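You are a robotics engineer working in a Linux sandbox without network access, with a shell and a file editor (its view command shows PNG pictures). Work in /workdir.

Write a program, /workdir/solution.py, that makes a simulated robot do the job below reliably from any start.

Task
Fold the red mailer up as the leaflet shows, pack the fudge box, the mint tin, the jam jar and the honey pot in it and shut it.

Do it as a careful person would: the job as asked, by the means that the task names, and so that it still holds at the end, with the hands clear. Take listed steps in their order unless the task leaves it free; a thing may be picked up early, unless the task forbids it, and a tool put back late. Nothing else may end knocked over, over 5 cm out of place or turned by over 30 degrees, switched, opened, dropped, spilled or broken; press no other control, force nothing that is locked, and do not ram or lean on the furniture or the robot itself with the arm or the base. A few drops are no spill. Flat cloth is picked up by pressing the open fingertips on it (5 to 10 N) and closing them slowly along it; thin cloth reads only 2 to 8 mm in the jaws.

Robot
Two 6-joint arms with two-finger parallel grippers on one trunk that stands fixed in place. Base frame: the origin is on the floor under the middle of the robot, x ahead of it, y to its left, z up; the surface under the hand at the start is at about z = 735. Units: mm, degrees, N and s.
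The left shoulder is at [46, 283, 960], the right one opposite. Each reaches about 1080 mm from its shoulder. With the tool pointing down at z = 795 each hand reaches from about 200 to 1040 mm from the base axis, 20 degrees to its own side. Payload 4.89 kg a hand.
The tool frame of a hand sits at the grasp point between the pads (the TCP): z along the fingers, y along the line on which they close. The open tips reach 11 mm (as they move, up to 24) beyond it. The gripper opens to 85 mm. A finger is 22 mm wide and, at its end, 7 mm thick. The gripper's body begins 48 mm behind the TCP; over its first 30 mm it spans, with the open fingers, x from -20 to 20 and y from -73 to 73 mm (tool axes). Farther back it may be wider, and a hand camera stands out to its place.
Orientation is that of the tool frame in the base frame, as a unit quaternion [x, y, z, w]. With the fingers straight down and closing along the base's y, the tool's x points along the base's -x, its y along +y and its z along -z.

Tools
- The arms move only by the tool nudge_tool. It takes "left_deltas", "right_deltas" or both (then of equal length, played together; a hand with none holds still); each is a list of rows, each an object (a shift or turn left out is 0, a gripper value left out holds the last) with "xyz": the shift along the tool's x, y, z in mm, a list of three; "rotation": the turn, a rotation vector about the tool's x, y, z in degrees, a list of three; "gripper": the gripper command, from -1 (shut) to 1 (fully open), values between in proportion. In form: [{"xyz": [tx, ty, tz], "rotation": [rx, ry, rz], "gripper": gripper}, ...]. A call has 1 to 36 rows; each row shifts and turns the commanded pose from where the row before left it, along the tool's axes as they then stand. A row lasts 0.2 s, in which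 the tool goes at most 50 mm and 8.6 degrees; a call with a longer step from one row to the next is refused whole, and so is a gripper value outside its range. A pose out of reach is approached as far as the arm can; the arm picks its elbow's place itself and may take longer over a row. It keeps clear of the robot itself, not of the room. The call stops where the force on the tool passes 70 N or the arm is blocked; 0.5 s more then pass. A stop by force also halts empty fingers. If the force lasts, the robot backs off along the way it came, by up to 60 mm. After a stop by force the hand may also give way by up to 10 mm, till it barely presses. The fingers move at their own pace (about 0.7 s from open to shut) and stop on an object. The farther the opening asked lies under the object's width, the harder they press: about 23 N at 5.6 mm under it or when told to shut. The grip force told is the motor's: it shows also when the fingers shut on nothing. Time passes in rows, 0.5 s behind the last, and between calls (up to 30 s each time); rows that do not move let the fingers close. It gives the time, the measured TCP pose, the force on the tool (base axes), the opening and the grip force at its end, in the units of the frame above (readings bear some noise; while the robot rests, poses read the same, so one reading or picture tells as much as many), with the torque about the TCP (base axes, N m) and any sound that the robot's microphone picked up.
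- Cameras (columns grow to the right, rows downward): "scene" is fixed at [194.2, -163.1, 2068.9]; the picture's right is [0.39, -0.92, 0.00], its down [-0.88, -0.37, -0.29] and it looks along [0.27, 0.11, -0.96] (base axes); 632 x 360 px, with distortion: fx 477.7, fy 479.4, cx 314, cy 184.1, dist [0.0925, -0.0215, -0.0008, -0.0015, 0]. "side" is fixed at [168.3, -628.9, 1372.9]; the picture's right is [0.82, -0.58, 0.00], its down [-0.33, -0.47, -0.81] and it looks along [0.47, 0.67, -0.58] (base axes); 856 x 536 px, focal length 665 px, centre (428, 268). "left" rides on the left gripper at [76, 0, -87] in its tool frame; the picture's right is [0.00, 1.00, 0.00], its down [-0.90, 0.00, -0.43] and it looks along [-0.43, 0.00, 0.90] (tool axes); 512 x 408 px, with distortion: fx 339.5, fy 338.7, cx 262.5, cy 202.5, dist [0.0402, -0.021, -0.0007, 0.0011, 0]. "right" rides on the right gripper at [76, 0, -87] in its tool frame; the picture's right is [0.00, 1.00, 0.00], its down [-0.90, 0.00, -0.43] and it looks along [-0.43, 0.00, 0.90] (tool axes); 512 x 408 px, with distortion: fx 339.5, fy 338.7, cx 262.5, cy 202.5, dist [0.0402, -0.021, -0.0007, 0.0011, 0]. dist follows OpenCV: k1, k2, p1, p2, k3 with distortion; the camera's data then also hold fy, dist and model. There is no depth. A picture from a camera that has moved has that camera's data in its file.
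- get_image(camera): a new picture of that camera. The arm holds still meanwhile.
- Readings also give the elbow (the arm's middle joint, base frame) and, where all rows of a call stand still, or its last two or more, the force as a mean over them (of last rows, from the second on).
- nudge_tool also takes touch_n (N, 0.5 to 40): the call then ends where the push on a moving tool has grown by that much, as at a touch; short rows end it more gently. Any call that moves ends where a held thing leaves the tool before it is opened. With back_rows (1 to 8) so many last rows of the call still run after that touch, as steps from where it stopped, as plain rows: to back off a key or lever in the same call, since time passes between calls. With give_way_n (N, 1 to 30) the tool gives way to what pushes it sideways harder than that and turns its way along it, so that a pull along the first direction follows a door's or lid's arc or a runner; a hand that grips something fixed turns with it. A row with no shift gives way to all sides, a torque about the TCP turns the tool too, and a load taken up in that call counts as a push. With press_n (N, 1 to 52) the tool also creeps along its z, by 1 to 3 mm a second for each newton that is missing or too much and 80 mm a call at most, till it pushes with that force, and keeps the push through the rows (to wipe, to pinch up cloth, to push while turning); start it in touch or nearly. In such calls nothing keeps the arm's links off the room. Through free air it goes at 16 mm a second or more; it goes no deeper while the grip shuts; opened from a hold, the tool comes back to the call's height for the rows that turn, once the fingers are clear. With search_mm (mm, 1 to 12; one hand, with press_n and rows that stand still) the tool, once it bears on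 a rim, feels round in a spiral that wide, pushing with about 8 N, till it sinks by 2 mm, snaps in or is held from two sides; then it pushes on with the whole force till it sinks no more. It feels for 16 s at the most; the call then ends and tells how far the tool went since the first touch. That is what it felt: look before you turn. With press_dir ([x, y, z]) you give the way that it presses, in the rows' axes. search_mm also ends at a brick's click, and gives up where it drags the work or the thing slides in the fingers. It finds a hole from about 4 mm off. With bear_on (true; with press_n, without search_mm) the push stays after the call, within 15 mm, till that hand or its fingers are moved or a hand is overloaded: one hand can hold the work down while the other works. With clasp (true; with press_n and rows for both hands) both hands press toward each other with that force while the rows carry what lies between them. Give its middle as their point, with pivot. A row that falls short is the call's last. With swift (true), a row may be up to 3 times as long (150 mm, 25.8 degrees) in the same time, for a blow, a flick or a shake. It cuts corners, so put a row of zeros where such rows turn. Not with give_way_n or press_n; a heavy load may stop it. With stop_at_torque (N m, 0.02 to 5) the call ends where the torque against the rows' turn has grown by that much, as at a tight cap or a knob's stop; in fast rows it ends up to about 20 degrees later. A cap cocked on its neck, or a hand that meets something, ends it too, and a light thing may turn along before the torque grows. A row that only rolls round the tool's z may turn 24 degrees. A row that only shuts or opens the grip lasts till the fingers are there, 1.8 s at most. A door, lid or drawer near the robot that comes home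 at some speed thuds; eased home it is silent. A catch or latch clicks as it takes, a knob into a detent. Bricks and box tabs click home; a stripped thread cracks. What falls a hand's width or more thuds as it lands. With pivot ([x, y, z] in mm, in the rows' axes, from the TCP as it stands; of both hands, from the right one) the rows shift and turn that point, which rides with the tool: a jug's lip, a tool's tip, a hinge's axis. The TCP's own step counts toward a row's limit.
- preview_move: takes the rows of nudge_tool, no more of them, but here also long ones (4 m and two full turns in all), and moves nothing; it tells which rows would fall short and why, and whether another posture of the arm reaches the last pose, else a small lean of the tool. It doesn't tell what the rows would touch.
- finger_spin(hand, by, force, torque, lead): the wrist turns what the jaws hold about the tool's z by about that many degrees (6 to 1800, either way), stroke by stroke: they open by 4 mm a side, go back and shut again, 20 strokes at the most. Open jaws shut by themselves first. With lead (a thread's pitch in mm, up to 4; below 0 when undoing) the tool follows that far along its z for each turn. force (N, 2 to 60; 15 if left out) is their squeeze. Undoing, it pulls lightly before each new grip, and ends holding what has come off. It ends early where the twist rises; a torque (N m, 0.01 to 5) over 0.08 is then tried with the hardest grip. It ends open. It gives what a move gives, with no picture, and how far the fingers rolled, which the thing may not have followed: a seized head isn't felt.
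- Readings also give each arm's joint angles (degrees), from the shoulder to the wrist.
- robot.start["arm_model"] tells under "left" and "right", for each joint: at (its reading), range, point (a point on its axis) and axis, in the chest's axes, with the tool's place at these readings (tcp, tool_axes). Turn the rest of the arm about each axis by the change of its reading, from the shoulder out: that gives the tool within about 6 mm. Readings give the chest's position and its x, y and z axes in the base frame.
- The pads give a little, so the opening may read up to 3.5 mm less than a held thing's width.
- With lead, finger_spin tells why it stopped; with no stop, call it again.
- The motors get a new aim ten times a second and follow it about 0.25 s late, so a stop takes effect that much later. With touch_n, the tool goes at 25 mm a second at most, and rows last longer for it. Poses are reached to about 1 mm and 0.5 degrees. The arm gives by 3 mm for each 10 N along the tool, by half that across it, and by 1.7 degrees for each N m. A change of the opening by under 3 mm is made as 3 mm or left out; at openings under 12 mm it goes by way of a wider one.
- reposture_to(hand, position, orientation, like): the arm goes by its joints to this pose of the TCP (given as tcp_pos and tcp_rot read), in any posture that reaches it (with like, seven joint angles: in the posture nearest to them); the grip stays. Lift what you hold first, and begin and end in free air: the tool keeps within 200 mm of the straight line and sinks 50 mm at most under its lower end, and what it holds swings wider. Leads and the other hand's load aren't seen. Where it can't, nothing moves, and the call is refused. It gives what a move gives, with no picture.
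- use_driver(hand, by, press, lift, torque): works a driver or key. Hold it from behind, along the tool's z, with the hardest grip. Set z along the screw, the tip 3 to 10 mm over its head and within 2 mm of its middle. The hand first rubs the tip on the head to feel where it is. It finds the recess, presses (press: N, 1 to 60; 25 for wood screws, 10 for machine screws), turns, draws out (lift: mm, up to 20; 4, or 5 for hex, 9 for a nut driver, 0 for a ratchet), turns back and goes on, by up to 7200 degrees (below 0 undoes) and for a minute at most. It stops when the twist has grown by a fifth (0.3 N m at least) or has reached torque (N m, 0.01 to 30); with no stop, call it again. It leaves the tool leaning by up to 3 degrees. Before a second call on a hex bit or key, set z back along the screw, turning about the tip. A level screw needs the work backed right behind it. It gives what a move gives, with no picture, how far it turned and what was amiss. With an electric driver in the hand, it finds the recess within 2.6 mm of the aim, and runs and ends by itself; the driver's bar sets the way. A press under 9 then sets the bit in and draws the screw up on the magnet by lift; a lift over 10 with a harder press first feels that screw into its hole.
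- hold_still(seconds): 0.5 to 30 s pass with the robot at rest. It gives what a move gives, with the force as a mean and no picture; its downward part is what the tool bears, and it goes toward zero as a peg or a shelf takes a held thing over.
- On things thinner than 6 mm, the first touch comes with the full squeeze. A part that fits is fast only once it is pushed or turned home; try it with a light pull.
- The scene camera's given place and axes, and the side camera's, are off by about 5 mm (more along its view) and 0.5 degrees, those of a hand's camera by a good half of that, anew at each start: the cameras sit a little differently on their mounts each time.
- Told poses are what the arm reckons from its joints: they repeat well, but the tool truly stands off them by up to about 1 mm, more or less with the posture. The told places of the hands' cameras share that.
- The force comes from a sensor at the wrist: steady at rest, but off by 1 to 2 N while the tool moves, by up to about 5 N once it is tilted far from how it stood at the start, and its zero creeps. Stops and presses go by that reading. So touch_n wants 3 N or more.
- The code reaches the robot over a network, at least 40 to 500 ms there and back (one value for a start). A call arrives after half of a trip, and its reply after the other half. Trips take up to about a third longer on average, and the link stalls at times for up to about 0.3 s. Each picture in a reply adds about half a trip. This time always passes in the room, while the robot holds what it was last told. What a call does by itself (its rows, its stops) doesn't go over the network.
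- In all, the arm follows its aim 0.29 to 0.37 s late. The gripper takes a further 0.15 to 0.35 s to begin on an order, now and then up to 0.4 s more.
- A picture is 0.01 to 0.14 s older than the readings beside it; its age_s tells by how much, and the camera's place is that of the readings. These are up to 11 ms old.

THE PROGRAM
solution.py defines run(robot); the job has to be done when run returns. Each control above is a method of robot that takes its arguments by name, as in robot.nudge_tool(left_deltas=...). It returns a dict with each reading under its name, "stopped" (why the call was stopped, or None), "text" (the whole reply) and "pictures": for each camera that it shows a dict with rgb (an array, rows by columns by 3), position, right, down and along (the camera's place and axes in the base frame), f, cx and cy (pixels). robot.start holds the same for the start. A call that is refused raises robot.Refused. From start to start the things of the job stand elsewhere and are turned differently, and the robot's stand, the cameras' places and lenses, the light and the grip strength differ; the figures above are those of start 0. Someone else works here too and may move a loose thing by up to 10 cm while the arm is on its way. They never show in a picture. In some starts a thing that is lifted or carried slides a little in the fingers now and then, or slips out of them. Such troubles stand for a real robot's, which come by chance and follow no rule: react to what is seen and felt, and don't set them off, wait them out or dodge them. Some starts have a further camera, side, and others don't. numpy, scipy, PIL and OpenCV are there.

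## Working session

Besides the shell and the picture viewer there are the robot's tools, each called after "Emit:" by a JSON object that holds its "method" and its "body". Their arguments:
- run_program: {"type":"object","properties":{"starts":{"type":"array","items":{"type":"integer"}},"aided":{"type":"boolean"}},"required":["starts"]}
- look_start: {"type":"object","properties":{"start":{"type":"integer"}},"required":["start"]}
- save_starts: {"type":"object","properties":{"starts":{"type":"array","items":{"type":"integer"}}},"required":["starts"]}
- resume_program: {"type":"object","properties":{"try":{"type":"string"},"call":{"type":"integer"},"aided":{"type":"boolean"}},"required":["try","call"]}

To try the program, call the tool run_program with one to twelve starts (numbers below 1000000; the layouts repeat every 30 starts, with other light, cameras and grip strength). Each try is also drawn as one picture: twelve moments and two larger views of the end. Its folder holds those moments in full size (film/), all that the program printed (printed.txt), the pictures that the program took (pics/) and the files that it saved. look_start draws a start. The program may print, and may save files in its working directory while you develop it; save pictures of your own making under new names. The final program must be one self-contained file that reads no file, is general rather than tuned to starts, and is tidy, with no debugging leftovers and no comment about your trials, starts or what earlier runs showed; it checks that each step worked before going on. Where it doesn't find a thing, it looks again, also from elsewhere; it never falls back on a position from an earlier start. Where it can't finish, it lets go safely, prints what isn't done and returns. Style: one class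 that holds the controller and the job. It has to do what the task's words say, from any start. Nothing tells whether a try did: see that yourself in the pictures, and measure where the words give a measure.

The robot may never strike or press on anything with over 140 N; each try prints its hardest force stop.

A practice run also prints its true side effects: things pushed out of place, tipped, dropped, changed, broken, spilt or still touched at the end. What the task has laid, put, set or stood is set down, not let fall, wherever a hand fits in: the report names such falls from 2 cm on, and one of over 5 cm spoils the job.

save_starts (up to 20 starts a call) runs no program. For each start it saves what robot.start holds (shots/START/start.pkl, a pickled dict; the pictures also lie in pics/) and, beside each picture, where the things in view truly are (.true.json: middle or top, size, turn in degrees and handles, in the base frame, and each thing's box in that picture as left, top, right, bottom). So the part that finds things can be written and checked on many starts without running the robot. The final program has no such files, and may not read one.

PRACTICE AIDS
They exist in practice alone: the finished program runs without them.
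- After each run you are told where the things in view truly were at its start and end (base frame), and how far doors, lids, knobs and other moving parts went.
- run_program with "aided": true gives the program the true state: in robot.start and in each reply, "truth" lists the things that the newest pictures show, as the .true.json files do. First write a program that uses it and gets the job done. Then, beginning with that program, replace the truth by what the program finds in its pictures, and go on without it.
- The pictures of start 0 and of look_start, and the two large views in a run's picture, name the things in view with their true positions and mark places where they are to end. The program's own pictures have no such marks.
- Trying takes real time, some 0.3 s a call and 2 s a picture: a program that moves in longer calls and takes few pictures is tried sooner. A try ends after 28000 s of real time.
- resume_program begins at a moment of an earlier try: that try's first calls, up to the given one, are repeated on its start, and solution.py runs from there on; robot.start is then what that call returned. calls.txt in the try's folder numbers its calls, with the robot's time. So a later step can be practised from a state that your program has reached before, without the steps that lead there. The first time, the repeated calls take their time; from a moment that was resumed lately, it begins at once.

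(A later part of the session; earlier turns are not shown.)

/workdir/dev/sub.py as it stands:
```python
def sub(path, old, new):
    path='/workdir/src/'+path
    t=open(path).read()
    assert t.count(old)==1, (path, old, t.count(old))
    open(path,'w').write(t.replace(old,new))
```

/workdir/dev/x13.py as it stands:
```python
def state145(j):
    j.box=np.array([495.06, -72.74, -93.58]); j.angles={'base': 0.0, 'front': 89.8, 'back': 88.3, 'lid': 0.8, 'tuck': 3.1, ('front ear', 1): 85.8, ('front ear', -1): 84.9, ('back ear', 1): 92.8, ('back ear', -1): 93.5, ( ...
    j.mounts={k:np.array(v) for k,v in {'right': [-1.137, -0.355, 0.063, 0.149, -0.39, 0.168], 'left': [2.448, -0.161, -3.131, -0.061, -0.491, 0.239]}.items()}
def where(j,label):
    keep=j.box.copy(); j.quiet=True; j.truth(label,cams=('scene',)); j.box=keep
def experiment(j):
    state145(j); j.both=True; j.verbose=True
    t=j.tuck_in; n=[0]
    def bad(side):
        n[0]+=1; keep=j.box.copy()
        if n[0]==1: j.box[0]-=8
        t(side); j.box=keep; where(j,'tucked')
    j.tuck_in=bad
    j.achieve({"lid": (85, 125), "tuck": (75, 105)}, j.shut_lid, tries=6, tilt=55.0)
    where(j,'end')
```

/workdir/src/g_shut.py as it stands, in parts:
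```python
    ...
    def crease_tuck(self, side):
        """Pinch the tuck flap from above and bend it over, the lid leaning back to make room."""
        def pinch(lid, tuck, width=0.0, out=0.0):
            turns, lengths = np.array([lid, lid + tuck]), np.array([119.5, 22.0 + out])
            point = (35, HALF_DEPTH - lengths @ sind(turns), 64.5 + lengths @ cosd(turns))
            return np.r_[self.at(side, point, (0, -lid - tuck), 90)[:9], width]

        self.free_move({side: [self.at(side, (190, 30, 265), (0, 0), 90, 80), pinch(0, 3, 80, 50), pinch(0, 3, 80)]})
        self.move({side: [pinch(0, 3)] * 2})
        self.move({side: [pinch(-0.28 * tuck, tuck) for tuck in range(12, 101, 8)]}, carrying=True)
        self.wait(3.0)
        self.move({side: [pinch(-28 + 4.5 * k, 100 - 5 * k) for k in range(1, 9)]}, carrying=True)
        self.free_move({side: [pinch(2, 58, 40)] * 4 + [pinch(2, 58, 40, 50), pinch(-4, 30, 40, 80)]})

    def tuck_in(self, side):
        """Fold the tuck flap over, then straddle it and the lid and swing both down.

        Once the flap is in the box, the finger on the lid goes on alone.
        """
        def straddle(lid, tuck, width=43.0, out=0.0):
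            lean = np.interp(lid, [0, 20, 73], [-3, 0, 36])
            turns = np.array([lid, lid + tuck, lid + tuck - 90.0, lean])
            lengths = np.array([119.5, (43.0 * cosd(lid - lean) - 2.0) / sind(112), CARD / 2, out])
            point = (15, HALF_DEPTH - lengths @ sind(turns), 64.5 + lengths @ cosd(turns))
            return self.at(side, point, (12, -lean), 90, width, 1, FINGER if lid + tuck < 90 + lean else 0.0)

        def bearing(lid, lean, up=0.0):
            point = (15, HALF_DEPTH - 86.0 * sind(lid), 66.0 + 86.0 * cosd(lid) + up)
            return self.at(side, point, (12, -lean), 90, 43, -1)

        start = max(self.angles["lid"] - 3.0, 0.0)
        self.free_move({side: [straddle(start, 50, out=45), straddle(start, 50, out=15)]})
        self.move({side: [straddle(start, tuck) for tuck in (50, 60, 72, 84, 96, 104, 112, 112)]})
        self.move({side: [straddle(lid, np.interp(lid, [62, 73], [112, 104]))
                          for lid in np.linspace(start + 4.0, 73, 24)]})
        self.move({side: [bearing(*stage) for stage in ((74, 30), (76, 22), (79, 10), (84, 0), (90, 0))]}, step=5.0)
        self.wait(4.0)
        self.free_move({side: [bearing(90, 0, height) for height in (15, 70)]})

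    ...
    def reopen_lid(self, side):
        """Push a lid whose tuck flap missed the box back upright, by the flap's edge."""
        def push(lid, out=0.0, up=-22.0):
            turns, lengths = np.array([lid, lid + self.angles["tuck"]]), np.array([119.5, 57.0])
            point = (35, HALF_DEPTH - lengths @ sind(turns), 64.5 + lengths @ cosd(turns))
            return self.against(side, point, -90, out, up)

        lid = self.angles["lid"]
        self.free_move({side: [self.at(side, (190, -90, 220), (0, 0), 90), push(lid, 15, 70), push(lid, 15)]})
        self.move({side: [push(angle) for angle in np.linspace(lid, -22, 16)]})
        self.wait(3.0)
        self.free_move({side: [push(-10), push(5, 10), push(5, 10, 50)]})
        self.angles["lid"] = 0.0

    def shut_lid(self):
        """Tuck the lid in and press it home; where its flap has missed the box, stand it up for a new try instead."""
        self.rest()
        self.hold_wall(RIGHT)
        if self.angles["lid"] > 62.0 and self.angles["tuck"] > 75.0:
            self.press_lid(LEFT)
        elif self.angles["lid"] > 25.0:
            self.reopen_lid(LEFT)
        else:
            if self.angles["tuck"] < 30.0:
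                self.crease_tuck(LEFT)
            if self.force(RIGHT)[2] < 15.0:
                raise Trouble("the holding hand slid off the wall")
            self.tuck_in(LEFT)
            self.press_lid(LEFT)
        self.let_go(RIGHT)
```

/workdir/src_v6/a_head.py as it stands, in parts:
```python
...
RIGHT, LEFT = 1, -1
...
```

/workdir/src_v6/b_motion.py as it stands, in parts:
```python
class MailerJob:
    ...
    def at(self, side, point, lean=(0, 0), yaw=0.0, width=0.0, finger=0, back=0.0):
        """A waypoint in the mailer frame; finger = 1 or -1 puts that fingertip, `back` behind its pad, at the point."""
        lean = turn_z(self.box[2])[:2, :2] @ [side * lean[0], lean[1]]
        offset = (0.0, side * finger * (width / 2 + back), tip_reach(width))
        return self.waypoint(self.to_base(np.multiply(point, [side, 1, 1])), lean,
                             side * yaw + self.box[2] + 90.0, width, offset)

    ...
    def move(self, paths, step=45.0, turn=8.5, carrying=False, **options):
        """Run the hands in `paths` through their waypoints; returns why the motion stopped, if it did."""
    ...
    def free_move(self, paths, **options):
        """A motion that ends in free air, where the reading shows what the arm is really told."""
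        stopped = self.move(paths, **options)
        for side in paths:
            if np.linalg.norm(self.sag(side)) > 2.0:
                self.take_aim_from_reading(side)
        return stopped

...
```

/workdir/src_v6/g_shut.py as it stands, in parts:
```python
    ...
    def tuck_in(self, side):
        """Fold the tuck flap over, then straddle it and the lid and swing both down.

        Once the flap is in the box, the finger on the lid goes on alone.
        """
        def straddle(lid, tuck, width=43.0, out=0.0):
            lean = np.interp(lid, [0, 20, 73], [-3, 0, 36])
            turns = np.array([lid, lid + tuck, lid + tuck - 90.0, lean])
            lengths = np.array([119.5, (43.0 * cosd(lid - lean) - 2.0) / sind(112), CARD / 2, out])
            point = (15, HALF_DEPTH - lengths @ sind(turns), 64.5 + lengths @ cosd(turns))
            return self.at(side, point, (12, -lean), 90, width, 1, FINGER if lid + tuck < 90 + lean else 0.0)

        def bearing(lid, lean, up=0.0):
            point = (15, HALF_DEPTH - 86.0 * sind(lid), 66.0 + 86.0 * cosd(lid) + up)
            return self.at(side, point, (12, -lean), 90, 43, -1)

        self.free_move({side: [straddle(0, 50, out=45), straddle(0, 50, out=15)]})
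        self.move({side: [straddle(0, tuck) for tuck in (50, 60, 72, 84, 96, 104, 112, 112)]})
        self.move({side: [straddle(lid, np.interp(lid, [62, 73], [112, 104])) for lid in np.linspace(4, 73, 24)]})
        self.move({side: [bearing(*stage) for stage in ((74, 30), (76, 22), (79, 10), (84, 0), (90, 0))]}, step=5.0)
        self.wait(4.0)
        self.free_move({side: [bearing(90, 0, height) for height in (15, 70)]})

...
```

View /workdir/runs/069_start145/film.png

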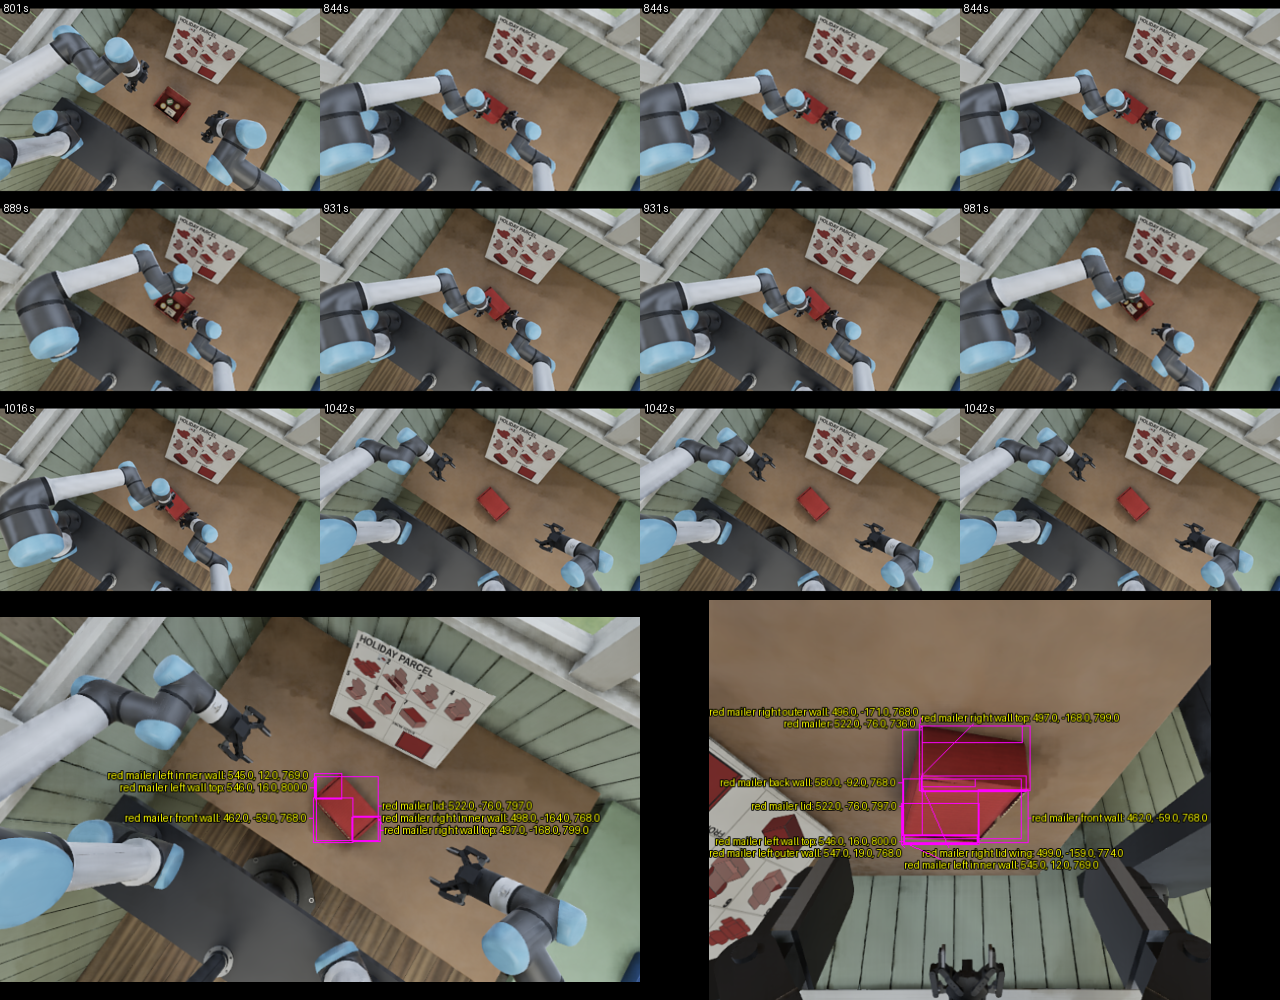

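```bash
cd /workdir && python3 - <<'EOF'
import sys; sys.path.insert(0,'dev')
from sub import sub
sub('g_shut.py','''        start = max(self.angles["lid"] - 3.0, 0.0)
''','''        start = self.angles["lid"] - 2.0
''')
sub('g_shut.py','''[pinch(2, 58, 40, 50), pinch(-4, 30, 40, 80)]})
''','''[pinch(2, 58, 40, 50), pinch(-4, 30, 40, 80)]})
        self.angles["lid"] = 2.0
''')
sub('g_shut.py','''np.linspace(lid, -22, 16)''','''np.linspace(lid, -18, 16)''')
EOF
python3 build.py dev/x13.py
```

```text
(no output)
```

Emit:
{"method": "resume_program", "body": {"try": "066_start145", "call": 362, "aided": true}}

```text
start 145: the program ran to its end; ended at 1039 s after 88 calls; force stops 0; side effects: none; picture: runs/070_start145/film.png
truly, at the start (base frame, mm): red mailer middle [426.0, -87.0, 736.0], turned -104.0 degrees; fudge box middle [613.0, -439.0, 746.0], turned 48.0 degrees; red mailer inside top [430.0, -88.0, 738.0], turned -104.0 degrees; mint tin middle [496.0, -324.0, 747.0], turned 178.0 degrees; jam jar middle [363.0, 159.0, 753.0], turned 170.0 degrees; honey pot middle [412.0, 335.0, 753.0], turned -172.0 degrees; red mailer left lid wing middle [632.0, -24.0, 736.0], turned to 0.0 degrees (shut 90.0, open 0.0); red mailer left back ear middle [544.0, 10.0, 736.0], turned to 0.0 degrees (shut 90.0, open 0.0); red mailer left inner wall middle [474.0, 107.0, 736.0], turned to 0.0 degrees (shut 90.0, open 0.0); red mailer left wall top middle [465.0, 73.0, 736.0], turned to 0.0 degrees (shut 90.0, open 0.0); red mailer right lid wing middle [579.0, -238.0, 736.0], turned to 0.0 degrees (shut 90.0, open 0.0); red mailer right back ear middle [486.0, -228.0, 736.0], turned to 0.0 degrees (shut 90.0, open 0.0); red mailer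 left outer wall middle [457.0, 40.0, 736.0], turned to 0.0 degrees (shut 90.0, open 0.0); red mailer right inner wall middle [378.0, -280.0, 736.0], turned to 0.0 degrees (shut 90.0, open 0.0); red mailer right wall top middle [386.0, -247.0, 736.0], turned to 0.0 degrees (shut 90.0, open 0.0); red mailer right outer wall middle [395.0, -213.0, 736.0], turned to 0.0 degrees (shut 90.0, open 0.0)
truly, at the end (base frame, mm): red mailer middle [500.0, -72.0, 736.0], turned -94.0 degrees; fudge box middle [473.0, -87.0, 749.0], turned 87.0 degrees; red mailer inside top [504.0, -72.0, 738.0], turned -94.0 degrees; mint tin middle [530.0, -48.0, 750.0], turned 130.0 degrees; jam jar middle [529.0, -108.0, 756.0], turned 167.0 degrees; honey pot middle [480.0, -26.0, 756.0], turned -175.0 degrees; red mailer right wall top middle [494.0, -167.0, 799.0], turned to 91.5 degrees (shut 90.0, open 0.0); red mailer left wall top middle [506.0, 23.0, 800.0], turned to 82.5 degrees (shut 90.0, open 0.0); red mailer right outer wall middle [493.0, -170.0, 768.0], turned to 89.6 degrees (shut 90.0, open 0.0); red mailer left outer wall middle [506.0, 26.0, 768.0], turned to 89.6 degrees (shut 90.0, open 0.0); red mailer right inner wall middle [494.0, -163.0, 768.0], turned to 87.9 degrees (shut 90.0, open 0.0); red mailer right lid wing middle [495.0, -158.0, 774.0], turned to 92.3 degrees (shut 90.0, open 0.0); red mailer left inner wall middle [506.0, 19.0, 769.0], turned to 96.8 degrees (shut 90.0, open 0.0); red mailer left lid wing middle [506.0, 13.0, 774.0], turned to 93.2 degrees (shut 90.0, open 0.0); red mailer lid middle [501.0, -72.0, 797.0], turned to 91.5 degrees (shut 90.0, open 0.0); red mailer front wall middle [438.0, -68.0, 768.0], turned to 89.6 degrees (shut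 90.0, open 0.0)
truly, parts that move: red mailer left lid wing turns from 90 (shut) to 0 (open) degrees: 0 at the start, 0 to 93.4 on the way, 93.2 at the end; red mailer left back ear turns from 90 (shut) to 0 (open) degrees: 0 at the start, 0 to 0 on the way, 0 at the end; red mailer left inner wall turns from 90 (shut) to 0 (open) degrees: 0 at the start, 0 to 96.8 on the way, 96.8 at the end; red mailer left wall top turns from 90 (shut) to 0 (open) degrees: 0 at the start, 0 to 84.5 on the way, 82.5 at the end; red mailer right lid wing turns from 90 (shut) to 0 (open) degrees: 0 at the start, 0 to 92.4 on the way, 92.3 at the end; red mailer right back ear turns from 90 (shut) to 0 (open) degrees: 0 at the start, 0 to 90.1 on the way, 90.1 at the end; red mailer left outer wall turns from 90 (shut) to 0 (open) degrees: 0 at the start, 0 to 89.6 on the way, 89.6 at the end; red mailer right inner wall turns from 90 (shut) to 0 (open) degrees: 0 at the start, 0 to 87.9 on the way, 87.9 at the end
```

```bash
cd /workdir && cut -c1-215 runs/070_start145/moves.txt | grep -v '^t[0-9]' | grep -E "==|tuck_in|press_lid|>>|!!"
```

```text
c10 tuck_in t827.9 R tip[101.  1.9 61.9] e[0.2 0.4 -1.2] F[1.3 -4. 31.1] w35.2 L tip[13.6 58. 227.2] e[-1.3 -0.3 0.2] F[-0.4 0.1 0.9] w42.8 
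c11 tuck_in t830.3 R tip[101.  1.9 61.9] e[0.2 0.3 -1.2] F[1.1 -3.5 30.5] w35.2 L tip[13.7 41. 169.2] e[-1.3 -0.3 1.4] F[0.1 -1.  4.4] w43.6 
c12 tuck_in t835.9 R tip[101.1  2.  61.8] e[0.2 0.4 -1.3] F[1.3 -3.4 30.4] w35.6 L tip[15.2 -39.4 78.7] e[-1.1 -0.6 1.3] F[-0.7 -0.3 0.7] w44.0 
c13 tuck_in t838.2 R tip[101.1  2.  62.1] e[0.2 0.4 -1. ] F[1.1 -3.6 30. ] w35.6 L tip[13.7 -44.4 70.9] e[-1.1 1.3 4.8] F[-0.8 1.2 10.4] w44.0 
c15 tuck_in t844.2 R tip[101.  2.1 62.1] e[0.2 0.5 -1. ] F[0.9 -3.5 31. ] w35.6 L tip[13.9 -45.7 136.3] e[-0.9 0.3 0.3] F[-0.1 -0.1 -0.3] w42.8 
== tucked [497.0, -72.0, 736.0] -94.0 tilt 0 FW=91 lW=93 LID=53 rBE=90 rFE=90 rI=87 rW=92 rO=90 rT=92 TUCK=47
c17 press_lid t847.7 R tip[101.5 -5.7 62. ] e[0.4 0.7 -1.1] F[1. -3.3 31.7] w34.8 L tip[9.2 -42.1 110.6] e[-0.8 -0.1 0.6] F[-0.5 -0.2 1.1] w60.0 
c18 press_lid t850.2 R tip[101.5 -5.7 62. ] e[0.4 0.6 -1.1] F[1.5 -3.2 31.2] w34.8 L tip[12. -41.6 70.5] e[1.5 0.4 6.5] F[9.4 -2.5 17.5] w64.3 
== t868 c25 inspect:shut_lid box[496.4 -71.5 -93. ] err[-0.6  0.5  1. ] tilt0 [182 162]/[201 203] FW=97 BW=91 LID=55 TUCK=47/46 rW=92/92 rFE=89/90 rBE=93/90 rO=89/90 rT=96/92 rI=92/87 lW=95/93 lFE=91 lBE=94 lO=92/90
== t899 c37 inspect:shut_lid box[496.6 -71.7 -92.9] err[-0.4  0.3  1.1] tilt0 [171 171]/[187 207] FW=91 BW=89 LID=-3 TUCK=49 rW=89/92 rFE=89/90 rBE=92 rO=89/90 rT=96/92 rI=92/87 lW=98/93 lFE=91/90 lBE=92 lO=89/90 lT
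c41 tuck_in t911.9 R tip[102.4 -7.  62.9] e[0.2 0. 0. ] F[-0.7 -2.8 31.9] w34.0 L tip[14.3 70.3 230.1] e[-0.5 -0.  0.9] F[-0.2 0.6 0.8] w43.2 
c42 tuck_in t914.2 R tip[102.3 -7.1 62.8] e[0. -0.1 -0.1] F[-0.3 -2.5 31.8] w34.0 L tip[14.5 48.8 176.6] e[-0.3 -0.9 5.6] F[0.6 -2.9 12.7] w44.8 
c43 tuck_in t919.8 R tip[102.3 -6.8 62.6] e[0.1 0.1 -0.3] F[-0.3 -1.8 29.3] w34.0 L tip[16.4 -43.2 81.4] e[-0. -4.2 3.9] F[0.2 -10.7  7.8] w45.6 
c44 tuck_in t922.1 R tip[102.4 -6.5 62.3] e[0.1 0.4 -0.6] F[-0.4 -2.5 31.6] w34.4 L tip[14.9 -45.  71. ] e[-0.  0.9 4.9] F[0.4 1.1 9.6] w44.0 
c46 tuck_in t929.0 R tip[102.4 -6.4 62.2] e[0.1 0.5 -0.7] F[-0.4 -2.3 31.7] w34.4 L tip[14.3 -45.8 136.7] e[-0.6 0.3 0.7] F[-0.3 0.4 0.2] w43.2 
== tucked [498.0, -72.0, 736.0] -94.0 tilt 0 FW=91 lW=93 lT=83 LID=53 rFE=90 rI=87 rW=92 rO=90 rT=92 TUCK=50
c48 press_lid t932.5 R tip[102.4 -6.4 62.2] e[0.1 0.5 -0.7] F[-0.4 -2.2 31.6] w34.4 L tip[9.3 -42.4 110.1] e[-0.7 -0.4 0.1] F[-0.5 -0.4 1.6] w60.0 
c49 press_lid t935.1 R tip[102.4 -6.5 62.2] e[0.2 0.4 -0.7] F[0.3 -2.3 30.6] w34.4 L tip[12.3 -42.  70.5] e[1.8 0. 6.4] F[8.1 -2.8 17. ] w64.8 
== t951 c56 inspect:shut_lid box[498.1 -71.9 -93.3] err[-0.9  0.1  0.7] tilt0 [184 162]/[199 208] FW=97 BW=91 LID=54 TUCK=48/48 rW=91/92 rFE=90/90 rBE=92 rO=89/90 rT=96/92 rI=92/88 lW=101/93 lFE=91 lBE=93 lO=91/90 l
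== t984 c68 inspect:shut_lid box[498.5 -71.8 -93.1] err[-0.5  0.2  0.9] tilt0 [149 171]/[179 213] FW=91 BW=88 TUCK=50 rW=90/92 rFE=90/90 rBE=90 rO=89/90 rT=96/92 rI=92/88 lW=101/93 lFE=91/90 lBE=91 lO=90/90 lT=97/83
c72 tuck_in t997.1 R tip[102.  -7.4 63.3] e[0.1 0.1 0. ] F[-1.5 -3.1 30.4] w34.0 L tip[14.7 66.4 228.5] e[-0.2 -0.4 -0.1] F[-0.8 0.6 0.9] w42.8 
c73 tuck_in t999.5 R tip[102.1 -7.4 63.3] e[0.2 0. 0. ] F[-1.3 -3.2 30.2] w34.0 L tip[14.4 46. 173.8] e[-0.6 -1.3 3.8] F[-1.1 -2.2 9.5] w44.0 
c74 tuck_in t1005.1 R tip[102.1 -7.3 63.1] e[0.1 0.1 -0.2] F[0.1 -3.3 30.4] w34.4 L tip[16. -40.1 79.5] e[-0.3 -1.4 2.2] F[-0.1 -2.  3.9] w43.6 
c75 tuck_in t1007.4 R tip[102.1 -7.2 63. ] e[0.1 0.2 -0.3] F[-0.2 -3.3 30.1] w34.4 L tip[15.5 -45.9 66.7] e[0.5 -0.  0.8] F[-1.2 0.2 1.9] w42.8 
c77 tuck_in t1014.3 R tip[102.1 -7.2 62.9] e[0.1 0.2 -0.4] F[-0.2 -3.2 30.2] w34.4 L tip[14.4 -47. 136.3] e[-0.6 -1.  0.4] F[0.1 0.6 0.4] w42.8 
== tucked [500.0, -72.0, 736.0] -94.0 tilt 0 BW=91 FW=90 lT=82 LID=90 rFE=90 rI=88 rW=92 rO=90 rT=92 TUCK=89
c79 press_lid t1017.8 R tip[101.9 -7.1 62.9] e[-0.1 0.3 -0.4] F[-0.2 -3.3 30.8] w34.4 L tip[9.6 -42.8 110.2] e[-0.4 -0.7 0.3] F[0. 0.2 0.7] w59.6 
c80 press_lid t1020.2 R tip[101.9 -7.1 62.9] e[-0.1 0.3 -0.4] F[0.1 -3.4 31. ] w34.4 L tip[9.5 -42.6 66. ] e[-0.7 -0.6 2.9] F[1.9 -1.7 8.3] w60.8 
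== t1036 c87 inspect:shut_lid box[499.2 -72.2 -93. ] err[-0.8 -0.2  1. ] tilt0 [169 163]/[186 194] FW=90/90 BW=89 LID=112/92 TUCK=95 rW=90/92 rFE=91/90 rBE=89 rO=89/90 rT=96/92 rI=91/88 lW=98/93 lFE=91 lBE=91 lO=89/
== end [500.0, -72.0, 736.0] -94.0 tilt 0 FW=90 lI=97 lW=93 lO=90 lT=82 LID=92 rI=88 rW=92 rO=90 rT=92
```

```bash
cd /workdir && python3 - <<'EOF'
import sys; sys.path.insert(0,'dev')
from sub import sub
sub('g_shut.py','''        start = self.angles["lid"] - 2.0
        self.free_move({side: [straddle(start, 50, out=45), straddle(start, 50, out=15)]})
        self.move({side: [straddle(start, tuck) for tuck in (50, 60, 72, 84, 96, 104, 112, 112)]})
        self.move({side: [straddle(lid, np.interp(lid, [62, 73], [112, 104]))
                          for lid in np.linspace(start + 4.0, 73, 24)]})
''','''        self.free_move({side: [straddle(0, 50, out=45), straddle(0, 50, out=15)]})
        self.move({side: [straddle(0, tuck) for tuck in (50, 60, 72, 84, 96, 104, 112, 112)]})
        self.move({side: [straddle(lid, np.interp(lid, [62, 73], [112, 104])) for lid in np.linspace(4, 73, 24)]})
''')
sub('g_shut.py','''        self.angles["lid"] = 2.0
''','')
sub('g_shut.py','''        self.free_move({side: [self.at(side, (190, 30, 265), (0, 0), 90, 80), pinch(0, 3, 80, 50), pinch(0, 3, 80)]})
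        self.move({side: [pinch(0, 3)] * 2})
        self.move({side: [pinch(-0.28 * tuck, tuck) for tuck in range(12, 101, 8)]}, carrying=True)
''','''        start = self.angles["lid"], min(self.angles["tuck"], 80.0)
        self.free_move({side: [self.at(side, (190, 30, 265), (0, 0), 90, 80), pinch(*start, 80, 50), pinch(*start, 80)]})
        self.move({side: [pinch(*start)] * 2})
        self.move({side: [pinch(-0.28 * tuck, tuck) for tuck in range(12, 101, 8) if tuck > start[1]]}, carrying=True)
''')
sub('g_shut.py','''            if self.angles["tuck"] < 30.0:
                self.crease_tuck(LEFT)
''','''            self.crease_tuck(LEFT)
''')
EOF
python3 build.py dev/x13.py; awk 'length>120' src/*.py
```

```text
        self.free_move({side: [self.at(side, (190, 30, 265), (0, 0), 90, 80), pinch(*start, 80, 50), pinch(*start, 80)]})
```

Emit:
{"method": "resume_program", "body": {"try": "066_start145", "call": 362, "aided": true}}

```text
start 145: the program ran to its end; ended at 971 s after 63 calls; force stops 0; side effects: none; picture: runs/071_start145/film.png
truly, at the start (base frame, mm): red mailer middle [426.0, -87.0, 736.0], turned -104.0 degrees; fudge box middle [613.0, -439.0, 746.0], turned 48.0 degrees; red mailer inside top [430.0, -88.0, 738.0], turned -104.0 degrees; mint tin middle [496.0, -324.0, 747.0], turned 178.0 degrees; jam jar middle [363.0, 159.0, 753.0], turned 170.0 degrees; honey pot middle [412.0, 335.0, 753.0], turned -172.0 degrees; red mailer left lid wing middle [632.0, -24.0, 736.0], turned to 0.0 degrees (shut 90.0, open 0.0); red mailer left back ear middle [544.0, 10.0, 736.0], turned to 0.0 degrees (shut 90.0, open 0.0); red mailer left inner wall middle [474.0, 107.0, 736.0], turned to 0.0 degrees (shut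 90.0, open 0.0); red mailer left wall top middle [465.0, 73.0, 736.0], turned to 0.0 degrees (shut 90.0, open 0.0); red mailer right lid wing middle [579.0, -238.0, 736.0], turned to 0.0 degrees (shut 90.0, open 0.0); red mailer right back ear middle [486.0, -228.0, 736.0], turned to 0.0 degrees (shut 90.0, open 0.0); red mailer left outer wall middle [457.0, 40.0, 736.0], turned to 0.0 degrees (shut 90.0, open 0.0); red mailer right inner wall middle [378.0, -280.0, 736.0], turned to 0.0 degrees (shut 90.0, open 0.0); red mailer right wall top middle [386.0, -247.0, 736.0], turned to 0.0 degrees (shut 90.0, open 0.0); red mailer right outer wall middle [395.0, -213.0, 736.0], turned to 0.0 degrees (shut 90.0, open 0.0)
truly, at the end (base frame, mm): red mailer middle [498.0, -72.0, 736.0], turned -93.0 degrees; fudge box middle [471.0, -87.0, 749.0], turned 87.0 degrees; red mailer inside top [502.0, -72.0, 738.0], turned -93.0 degrees; mint tin middle [528.0, -48.0, 750.0], turned 131.0 degrees; jam jar middle [528.0, -108.0, 756.0], turned 167.0 degrees; honey pot middle [478.0, -26.0, 756.0], turned -175.0 degrees; red mailer right wall top middle [492.0, -167.0, 799.0], turned to 91.8 degrees (shut 90.0, open 0.0); red mailer left wall top middle [504.0, 23.0, 800.0], turned to 83.4 degrees (shut 90.0, open 0.0); red mailer right outer wall middle [492.0, -170.0, 768.0], turned to 89.6 degrees (shut 90.0, open 0.0); red mailer left outer wall middle [504.0, 26.0, 768.0], turned to 89.6 degrees (shut 90.0, open 0.0); red mailer right inner wall middle [493.0, -163.0, 768.0], turned to 87.6 degrees (shut 90.0, open 0.0); red mailer right lid wing middle [494.0, -158.0, 774.0], turned to 92.3 degrees (shut 90.0, open 0.0); red mailer left inner wall middle [503.0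, 19.0, 769.0], turned to 95.9 degrees (shut 90.0, open 0.0); red mailer left lid wing middle [504.0, 13.0, 774.0], turned to 93.3 degrees (shut 90.0, open 0.0); red mailer lid middle [499.0, -72.0, 797.0], turned to 91.5 degrees (shut 90.0, open 0.0); red mailer front wall middle [436.0, -68.0, 768.0], turned to 89.4 degrees (shut 90.0, open 0.0)
truly, parts that move: red mailer left lid wing turns from 90 (shut) to 0 (open) degrees: 0 at the start, 0 to 93.4 on the way, 93.3 at the end; red mailer left back ear turns from 90 (shut) to 0 (open) degrees: 0 at the start, 0 to 0 on the way, 0 at the end; red mailer left inner wall turns from 90 (shut) to 0 (open) degrees: 0 at the start, 0 to 95.9 on the way, 95.9 at the end; red mailer left wall top turns from 90 (shut) to 0 (open) degrees: 0 at the start, 0 to 84.5 on the way, 83.4 at the end; red mailer right lid wing turns from 90 (shut) to 0 (open) degrees: 0 at the start, 0 to 92.4 on the way, 92.3 at the end; red mailer right back ear turns from 90 (shut) to 0 (open) degrees: 0 at the start, 0 to 90.1 on the way, 90.1 at the end; red mailer left outer wall turns from 90 (shut) to 0 (open) degrees: 0 at the start, 0 to 89.6 on the way, 89.6 at the end; red mailer right inner wall turns from 90 (shut) to 0 (open) degrees: 0 at the start, 0 to 87.6 on the way, 87.6 at the end
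```

```bash
cd /workdir && cut -c1-215 runs/071_start145/moves.txt | grep -v '^t[0-9]' | grep -E "==|tuck|press_lid|>>|!!"
```

```text
c4 crease_tuck t811.1 R tip[101.4 -6.5 62.8] e[0.1 0. -0.2] F[0.1 -4.2 31.7] w34.8 L tip[34.4 57.3 217.9] e[-0.6 -0.3 0.8] F[-0.1 -0.1 0.7] w80.0 
c5 crease_tuck t813.3 R tip[101.3 -6.4 62.8] e[0.  0. -0.2] F[0.2 -4.1 31.3] w34.8 L tip[34.1 57.4 206.7] e[-0.8 -1.1 0.9] F[0.2 0.1 2.7] w3.2 
c6 crease_tuck t817.2 R tip[101.2 -6.4 62.6] e[-0.1 -0. -0.5] F[-0.1 -3.9 31.9] w35.2 L tip[34.2 95.5 180.3] e[-0.7 -1.3 3.4] F[-0.8 -2.  4.9] w2.8 
c8 crease_tuck t823.1 R tip[101.6 -6.3 62.3] e[0.3 0. -0.8] F[0.1 -3.7 31.6] w35.2 L tip[34.5 24.4 191.8] e[-0.5 -0.2 0.7] F[-1.3 -0.2 -0.3] w2.8 
c9 crease_tuck t825.9 R tip[101.7 -6.3 62.2] e[0.4 0. -0.9] F[-0.3 -3.9 31.6] w35.2 L tip[34.6 23.8 277.4] e[-0.4 -0.7 0.5] F[-0.7 -0.8 -0.9] w40.0 
c10 tuck_in t827.8 R tip[101.1  1.7 62.2] e[0.4 0. -0.9] F[-0.2 -3.9 31.7] w35.2 L tip[14.  57.3 228.4] e[-0.7 -1.1 1.4] F[-0.2 0.6 0.9] w42.8 
c11 tuck_in t830.1 R tip[101.2  1.6 62.2] e[0.4 -0.1 -0.9] F[-0.2 -3.5 31.2] w35.2 L tip[13.6 40.3 170.2] e[-1.3 -1.1 2.4] F[0.4 -0.8 4.1] w43.6 
c12 tuck_in t835.7 R tip[101.2  1.7 62.1] e[0.4 0. -1. ] F[0.2 -3.4 31.1] w35.6 L tip[15.7 -40.2 79.1] e[-0.6 -1.4 1.7] F[0.6 -1.  0.5] w44.0 
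c13 tuck_in t838.1 R tip[101.4  1.5 61.8] e[0.6 -0.2 -1.3] F[0.5 -3.2 30.9] w35.6 L tip[13.9 -45.5 71. ] e[-1.  0.4 4.9] F[-0.3 1.1 9.4] w44.0 
c15 tuck_in t844.0 R tip[101.4  1.6 61.8] e[0.6 -0.1 -1.3] F[1.1 -2.9 30.3] w35.6 L tip[14.1 -47. 136.9] e[-0.9 -1.  1. ] F[-0.2 0.2 0.3] w42.8 
== tucked [497.0, -72.0, 736.0] -94.0 tilt 0 FW=91 lW=93 LID=53 rBE=90 rFE=90 rI=87 rW=92 rO=90 rT=92 TUCK=48
c17 press_lid t848.4 R tip[101.9 -6.3 61.7] e[0.6 -0.1 -1.4] F[1. -3.1 30.7] w35.6 L tip[9. -42.1 110.5] e[-0.9 -0.1 0.5] F[0. -0.8 1. ] w60.0 
c18 press_lid t851.0 R tip[101.9 -6.4 61.7] e[0.6 -0.2 -1.4] F[1. -2.7 30. ] w35.6 L tip[12.3 -41.  69.7] e[1.9 1. 5.7] F[7.5 0. 14.2] w64.3 
== t867 c25 inspect:shut_lid box[496.2 -71.9 -93. ] err[-0.8  0.1  1. ] tilt0 [183 166]/[200 208] FW=97 BW=91 LID=54 TUCK=47/46 rW=92/92 rFE=89/90 rBE=93/90 rO=90/90 rT=96/92 rI=92/87 lW=95/93 lFE=91 lBE=94 lO=91/90
== t900 c37 inspect:shut_lid box[496.6 -72.  -92.9] err[-0.4  0.   1.1] tilt0 [178 178]/[193 205] FW=91 BW=88 LID=-2 TUCK=49 rW=90/92 rFE=90/90 rBE=91 rO=89/90 rT=96/92 rI=92/87 lW=99/93 lFE=91/90 lBE=93 lO=89/90 lT
c41 crease_tuck t915.0 R tip[102.1 -7.4 62.7] e[0.1 0.1 0. ] F[-2.2 -4.1 32.5] w34.8 L tip[34.4 41.7 207.1] e[-0.5 -0.4 0.4] F[-1.2 -0.6 -0.7] w80.0 
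c42 crease_tuck t917.4 R tip[102.1 -7.3 62.7] e[0.1 0.2 0. ] F[-1.9 -4. 32.5] w34.8 L tip[34.8 50.2 201.1] e[-0. -0.2 2.1] F[-0.7 -0.4 2.9] w3.2 
c43 crease_tuck t919.8 R tip[102.4 -7.2 62.6] e[0.5 0.4 -0.1] F[-1.2 -3.1 31.8] w34.4 L tip[34.5 97.4 178.1] e[-0.4 0.6 1.4] F[-0.5 -2.  1. ] w3.2 
c45 crease_tuck t925.7 R tip[102.4 -7.  62.6] e[0.5 0.5 -0.1] F[-0.8 -2.7 31.8] w34.4 L tip[35.3 24.1 192.5] e[0.4 -0.5 1.5] F[0. -1.3 0.9] w2.8 
c46 crease_tuck t928.5 R tip[102.5 -6.9 62.8] e[0.6 0.6 0.1] F[-0.1 -2.9 32.1] w34.4 L tip[34.6 24.2 277.6] e[-0.3 -0.1 0.8] F[-0.3 -0.2 -0.4] w40.0 
c47 tuck_in t930.3 R tip[102.5 -6.8 62.8] e[0.6 0.7 0.1] F[-1.1 -2.8 32. ] w34.4 L tip[14.3 58.6 228.3] e[-0.5 0.3 1.3] F[-0.8 0.5 1. ] w42.8 
c48 tuck_in t932.6 R tip[102.6 -7.1 62.8] e[0.6 0.5 0.1] F[-0.4 -2.5 31.7] w34.4 L tip[14.6 41. 170.5] e[-0.3 -0.3 2.7] F[1.2 -1.4 5.9] w43.6 
c49 tuck_in t938.2 R tip[102.7 -6.9 62.7] e[0.7 0.6 0. ] F[-0.4 -2.4 31.2] w34.4 L tip[16. -39.1 81.4] e[-0.1 -0.2 4. ] F[-0.2 0.3 5.3] w44.0 
c50 tuck_in t940.6 R tip[102.7 -6.9 62.7] e[0.7 0.6 0. ] F[-0.6 -2.4 30.8] w34.4 L tip[14.6 -46.4 68. ] e[-0.4 -0.4 2. ] F[0.9 1. 2.5] w43.2 
c52 tuck_in t946.5 R tip[102.7 -6.8 62.6] e[0.7 0.7 -0.1] F[-0.1 -2.4 30.9] w34.4 L tip[14.4 -46.3 137.1] e[-0.5 -0.2 1.1] F[-0.2 0.4 0.2] w42.8 
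== tucked [498.0, -72.0, 736.0] -93.0 tilt 0 BW=91 FW=89 lT=83 LID=89 rFE=90 rI=88 rW=92 rO=90 rT=92 TUCK=90
c54 press_lid t950.1 R tip[102.7 -6.8 62.6] e[0.7 0.7 -0.1] F[-0.4 -2.4 31. ] w34.4 L tip[9.3 -43. 111.2] e[-0.6 -0.8 1.2] F[0.1 -0.  0.9] w60.0 
c55 press_lid t952.4 R tip[102.7 -6.8 62.6] e[0.7 0.7 -0.1] F[-0.5 -2.3 30.6] w34.4 L tip[9.9 -42.4 66.6] e[-0.1 -0.3 3.4] F[0.2 -1.5 5.2] w60.8 
== t968 c62 inspect:shut_lid box[497.5 -71.6 -93. ] err[-0.5  0.4  0. ] tilt0 [178 189]/[185 196] FW=90/89 BW=89 LID=104/92 TUCK=89 rW=91/92 rFE=90/90 rBE=91 rO=88/90 rT=96/92 rI=92/88 lW=99/93 lFE=91 lBE=93 lO=89/9
== end [498.0, -72.0, 736.0] -93.0 tilt 0 FW=89 lI=96 lW=93 lO=90 lT=83 LID=92 rI=88 rW=92 rO=90 rT=92
```

```bash
cd /workdir && python3 - <<'EOF'
import sys; sys.path.insert(0,'dev')
from sub import sub
sub('g_shut.py','''        self.free_move({side: [self.at(side, (190, 30, 265), (0, 0), 90, 80), pinch(*start, 80, 50), pinch(*start, 80)]})
''','''        above = self.at(side, (190, 30, 265), (0, 0), 90, 80)
        self.free_move({side: [above, pinch(*start, 80, 50), pinch(*start, 80)]})
''')
EOF
cat dev/x10.py; cat dev/state.py; grep -n -A70 "fold_ears" runs/066_start120/moves.txt | grep -A60 "c2[0-9][0-9] rest" | cut -c1-190 | head -90
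```

```text
LAYOUT={(537, -25): 0, (500, -107): 1, (613, 68): 2, (675, -59): 3, (673, -16): 4, (635, -77): 5, (542, 92): 6, (498, -9): 7, (634, -87): 8, (649, 21): 9, (665, 45): 10, (490, -7): 11, (547, -91): 12, (646, 82): 13, (553, -126): 14, (468, -28): 15, (558, 51): 16, (484, -23): 17, (607, -13): 18, (710, -22): 19, (618, -79): 20, (573, -70): 21, (678, -37): 22, (612, -38): 23, (632, -33): 24, (426, -87): 25, (703, 75): 26, (586, 3): 27, (606, -190): 28, (627, -70): 29}
def once(j,name,when,skip=0,cond=lambda *a,**k:True):
    """Make the (skip+1)-th fitting call of a method fail, before or after it runs."""
    f=getattr(j,name); n=[0]
    def g(*a,**k):
        hit=cond(*a,**k) and n[0]==skip; n[0]+=bool(cond(*a,**k))
        if hit and when=='before': raise Trouble('injected before '+name)
        r=f(*a,**k)
        if hit: raise Trouble('injected after '+name)
        return r
    setattr(j,name,g)
def short(j,d):
    f=j.line_up_blank; w=j.work_place
    def g():
        j.work_place=lambda: w()+[d,0,0]; j.edge0=j.edge
        for _ in range(8):
            j.attempt(j.clear_way); j.follow_treats(j.find_blank())
            if j.treats_in_way(): continue
            x,y,t=j.box-j.work_place()
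            if abs(x)<10 and abs(y)<15 and abs(wrap(t))<2.5: break
            j.attempt(j.slide_blank)
        j.work_place=w
    j.line_up_blank=g
def drop(j,name,stop,height=None):
    f=j.carry; done=[]
    def g(n,treat,side,stops,floor):
        if n!=name or floor==0 or done: return f(n,treat,side,stops,floor)
        done.append(1); part=list(stops[:stop+1])
        if height: part[-1]=(*part[-1][:2],height)
        j.move({side:[j.holding(treat,*s,0) for s in part]},carrying=True)
        j.move({side:[j.shifted(side,(0,0,0),treat.width+5)]*4}); log('   injected drop',n,stop)
        m=j.move; calls=[]
        def lost(*a,**k):
            j.move=m; return 'the held thing left the tool'
        j.move=lost
        return f(n,treat,side,stops,floor)
    j.carry=g
def experiment(j):
    j.verbose=False
    c=j.things['red mailer']['centre']; st=LAYOUT[min(LAYOUT,key=lambda k:np.hypot(k[0]-c[0],k[1]-c[1]))]; log('layout',st)
    side=lambda s,e,facing,*a,**k: facing==0
    for f,*a in PLAN(side)[st]: f(j,*a)
    j.work()
PLAN=lambda side:{
 25:[(short,40),(drop,'fudge box',0)],
 23:[(short,55),(drop,'mint tin',0)],
 0:[(once,'seat_tabs','before'),(drop,'jam jar',0)],
 1:[(once,'seat_tabs','before',1),(drop,'honey pot',1)],
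 2:[(once,'stand_side','after'),(drop,'fudge box',3)],
 3:[(once,'stand_side','after',1),(drop,'jam jar',3)],
 4:[(once,'raise_edge','after',0,side),(drop,'fudge box',4)],
 6:[(once,'prop_back_wall','after'),(drop,'mint tin',4)],
 9:[(once,'lift_lid','after'),(drop,'jam jar',5)],
 10:[(once,'crease','before',1),(drop,'honey pot',7)],
 12:[(once,'crease','before',0),(once,'crease_tuck','after'),(drop,'mint tin',5)],
 13:[(once,'fold_ear','after',2),(once,'tuck_in','after'),(drop,'honey pot',0,30)],
}
"""state.py run_start time : python text that restores the job's state as of the first look at or after that robot time"""
import pickle,sys,numpy as np
S=pickle.load(open(f'runs/{sys.argv[1]}/shots.pkl','rb')); s=[s for s in S if s['t']>=float(sys.argv[2])][0]
print(f"    j.box=np.array({s['box'].round(2).tolist()}); j.angles={ {k:round(float(v),1) for k,v in s['angles'].items()} }")
print(f"    j.mounts={{k:np.array(v) for k,v in { {k:v.round(3).tolist() for k,v in s['mounts'].items()} }.items()}}")
168-c206 rest t510.3 R tip[209.6 -10.3 150.6] e[-0.5 -0.2 0.5] F[-0.5 -1.1 0.3] w40.5 L tip[209.8 -9.7 150.2] e[-0.2 0.3 0.1] F[0.1 -0.  0.5] w40.5 
169-c207 hold t513.7 R tip[27.6 -5.8 11.1] e[-0.4 -0.7 -0.1] F[-1.2 -1.1 1.1] w24.4 
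170-c208 hold t515.8 R tip[27.2 -5.  7.2] e[0. 0. 0.] F[1.7 -5.2 31.7] w26.0 
171-c209 stand_side t520.2 L tip[163.1 -6.7 54.8] e[0.3 0.6 0.1] F[1.1 1.7 1. ] w20.5 
172-c210 stand_side t524.9 L tip[98.2 -6.6 53.3] e[0.4 0.5 0.3] F[1.6 1.7 1.4] w42.1 
173-c211 roll_side t527.7 L tip[86.8 14.3 63. ] e[0.8 0.4 0.6] F[1.8 0.9 -0.1] w36.1 
174-c212 roll_side t529.4 L tip[85.4 15.5 55.5] e[0.7 1.2 0.9] F[1.1 1.1 1. ] w36.1 
175-c214 prop_back_wall t535.3 R tip[34.7 179.3 177.4] e[-0.3 -0.  0. ] F[1.9 -1.2 -0.8] w0.0 
176-c215 prop_back_wall t537.8 R tip[35.5 55.2 208. ] e[0.5 -0.2 -0. ] F[1.8 -0.3 -0.6] w0.0 
177-c216 roll_side t540.1 L tip[83.3 15.8 51.3] e[0.5 1.5 3.4] F[-1.8 -2.1 7.7] w39.1 
178-c217 roll_side t541.9 L tip[82.6 16.1 49. ] e[0.3 1.3 8.1] F[-1.5 -2.8 18.8] w40.5 
179-c218 roll_side t543.6 L tip[81.8 16. 46.8] e[-3.  1.2 13.4] F[-10.6 -6.7 31.1] w36.8 
180-c219 roll_side t545.9 L tip[83.4 17.2 47. ] e[-4.7 2.2 18.4] F[-15.2 -6.2 42.4] w32.4 
181-c220 roll_side t547.5 L tip[86. 17.7 47. ] e[-5.3 2.7 20.5] F[-17.9 -4.2 47.4] w32.9 
182-c221 roll_side t549.0 L tip[86.1 17.7 46.6] e[-5.7 2.7 22. ] F[-16.5 -6.3 51.9] w33.1 
183-c222 seat_tabs t551.1 L tip[86.3 16.2 49.9] e[-5.6 2.3 20.6] F[-16.7  2.9 47.7] w32.9 
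184-!! c223 fold_side > g > seat_tabs
185->> Backing off: stopped in row 5 (left hand): the force on the tool passed its limit at 76 N (the readings are from after the stop); the commanded pose is now the measured one
186-c224 back_off t555.7 R tip[35.5 70.7 250.3] e[-0.3 -0.4 -0.3] F[1.8 -0.5 -1.5] w12.0 L tip[89.6 -13.7 83.6] e[0.1 -0.1 -1. ] F[-0.2 0. -1.7] w44.9 stops so far: 1, the hardest at 76 N
187-c225 back_off t557.9 R tip[35.1 71. 251.7] e[-0.8 -0. -0.3] F[2. -0.4 -1.3] w12.0 L tip[87.6 -14.7 258. ] e[-1.9 -1.1 -0.5] F[-0.3 -0.2 -2.3] w44.9 stops so far: 1, the hardest at 76 N
188-c226 back_off t561.2 R tip[447.5 24.4 405.1] e[-0.1 -0.4 -0.5] F[0.4 -0.4 -0.3] w85.1 L tip[237.3 -47.4 405.2] e[-1.4 0.4 -0.3] F[-0.2 -0.7 0.3] w84.9 stops so far: 1, the hardest at 76 
189-c227 look t564.7 R tip[186.9  4.1 357.3] e[-0.3 -0.7 -0.3] F[0.3 -0.7 -0.3] w85.1 L tip[186.3 -34.5 357.5] e[-0.9 0.3 -0. ] F[0.2 -0.3 0.4] w84.9 stops so far: 1, the hardest at 76 N
190-== t565 c229 inspect:fold_side box[458.   93.5 -93.4] err[-0.   0.5 -0.4] tilt0 [199 188]/[215 207] FW=89 BW=91 TUCK=5/5 rFE=91/95 rBE=94/95 lFE=95/89 lBE=94 lO=49/52 lT=28/15 lI=77/79
191-c230 rest t570.7 R tip[209.8 -9.7 149.3] e[-0.2 0.3 -0.7] F[-0.2 -1.3 0.7] w40.0 L tip[208.8 -10.3 149.9] e[-1.3 -0.3 -0.1] F[0.5 -0.5 0.5] w40.0 stops so far: 1, the hardest at 76 N
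192-c231 hold t574.1 R tip[27.3 -4.8 10.2] e[-0.7 0.2 -0.9] F[-1.2 -1.4 0.8] w23.9 stops so far: 1, the hardest at 76 N
193-c232 hold t576.2 R tip[27.3 -4.  7.3] e[0. 0. 0.] F[0.2 -4.3 32.8] w25.5 stops so far: 1, the hardest at 76 N
194-c233 stand_side t579.7 L tip[162.4 -7.6 54.4] e[-0.7 -0.3 -0.2] F[0.9 1.6 0.9] w20.7 stops so far: 1, the hardest at 76 N
195-c234 stand_side t584.5 L tip[97.5 -7.1 53.3] e[-0.5 -0.1 0.3] F[1.1 1.2 1. ] w42.3 stops so far: 1, the hardest at 76 N
196-c235 roll_side t587.2 L tip[85.7 14.1 62.4] e[-0.3 0.2 0. ] F[1.9 1. 0.6] w36.3 stops so far: 1, the hardest at 76 N
197-c236 roll_side t589.0 L tip[84.1 14.6 54.9] e[-0.5 0.4 0.3] F[0.8 0.4 1.1] w36.3 stops so far: 1, the hardest at 76 N
198-c238 prop_back_wall t594.4 R tip[35.4 179.3 177.5] e[0.4 0. 0. ] F[2. -0.5 -0.5] w0.0 stops so far: 1, the hardest at 76 N
199-c239 prop_back_wall t597.0 R tip[35.5 55. 208.5] e[0.6 -0.3 0.4] F[2.4 0. -0.6] w0.0 stops so far: 1, the hardest at 76 N
200-c240 roll_side t599.3 L tip[82.3 15.6 55.4] e[-0.6 1.2 7.2] F[-0.5 -2.9 16.4] w41.2 stops so far: 1, the hardest at 76 N
201-c241 roll_side t601.0 L tip[80.2 15.9 54.3] e[-2.1 1.5 12.9] F[-5.3 -2.8 30.5] w44.4 stops so far: 1, the hardest at 76 N
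202-c242 roll_side t602.8 L tip[83.4 17. 46. ] e[-2.4 3.3 8.9] F[-7.1 2.8 18.4] w59.6 stops so far: 1, the hardest at 76 N
203-c243 roll_side t605.1 L tip[88. 16. 39.1] e[-1.2 2.7 4.9] F[-4.2 1. 11.6] w65.5 stops so far: 1, the hardest at 76 N
204-c244 roll_side t606.6 L tip[92.3 15.3 36.2] e[-0.2 2.  4.4] F[-1.3 1.3 8.6] w64.4 stops so far: 1, the hardest at 76 N
205-c245 roll_side t608.1 L tip[92.8 15.5 34.1] e[-0.3 2.2 4.3] F[-1.  1.2 8.2] w64.4 stops so far: 1, the hardest at 76 N
206-c246 seat_tabs t610.3 L tip[93.5 12.8 38.9] e[0.4 3. 5.8] F[1.3 4.1 14.7] w64.4 stops so far: 1, the hardest at 76 N
207-c247 seat_tabs t612.4 L tip[95.1 11.1 33.2] e[0.6 2.5 10.8] F[1.9 5.2 27.4] w70.8 stops so far: 1, the hardest at 76 N
208-c248 seat_tabs t614.3 L tip[95.2 10.9 33.2] e[0.7 2.4 10.7] F[2.  4.2 27. ] w71.3 stops so far: 1, the hardest at 76 N
209-c249 seat_tabs t621.0 L tip[95.5 10.4 32.9] e[1.  2. 10.3] F[1.9 2.7 26.3] w71.5 stops so far: 1, the hardest at 76 N
```

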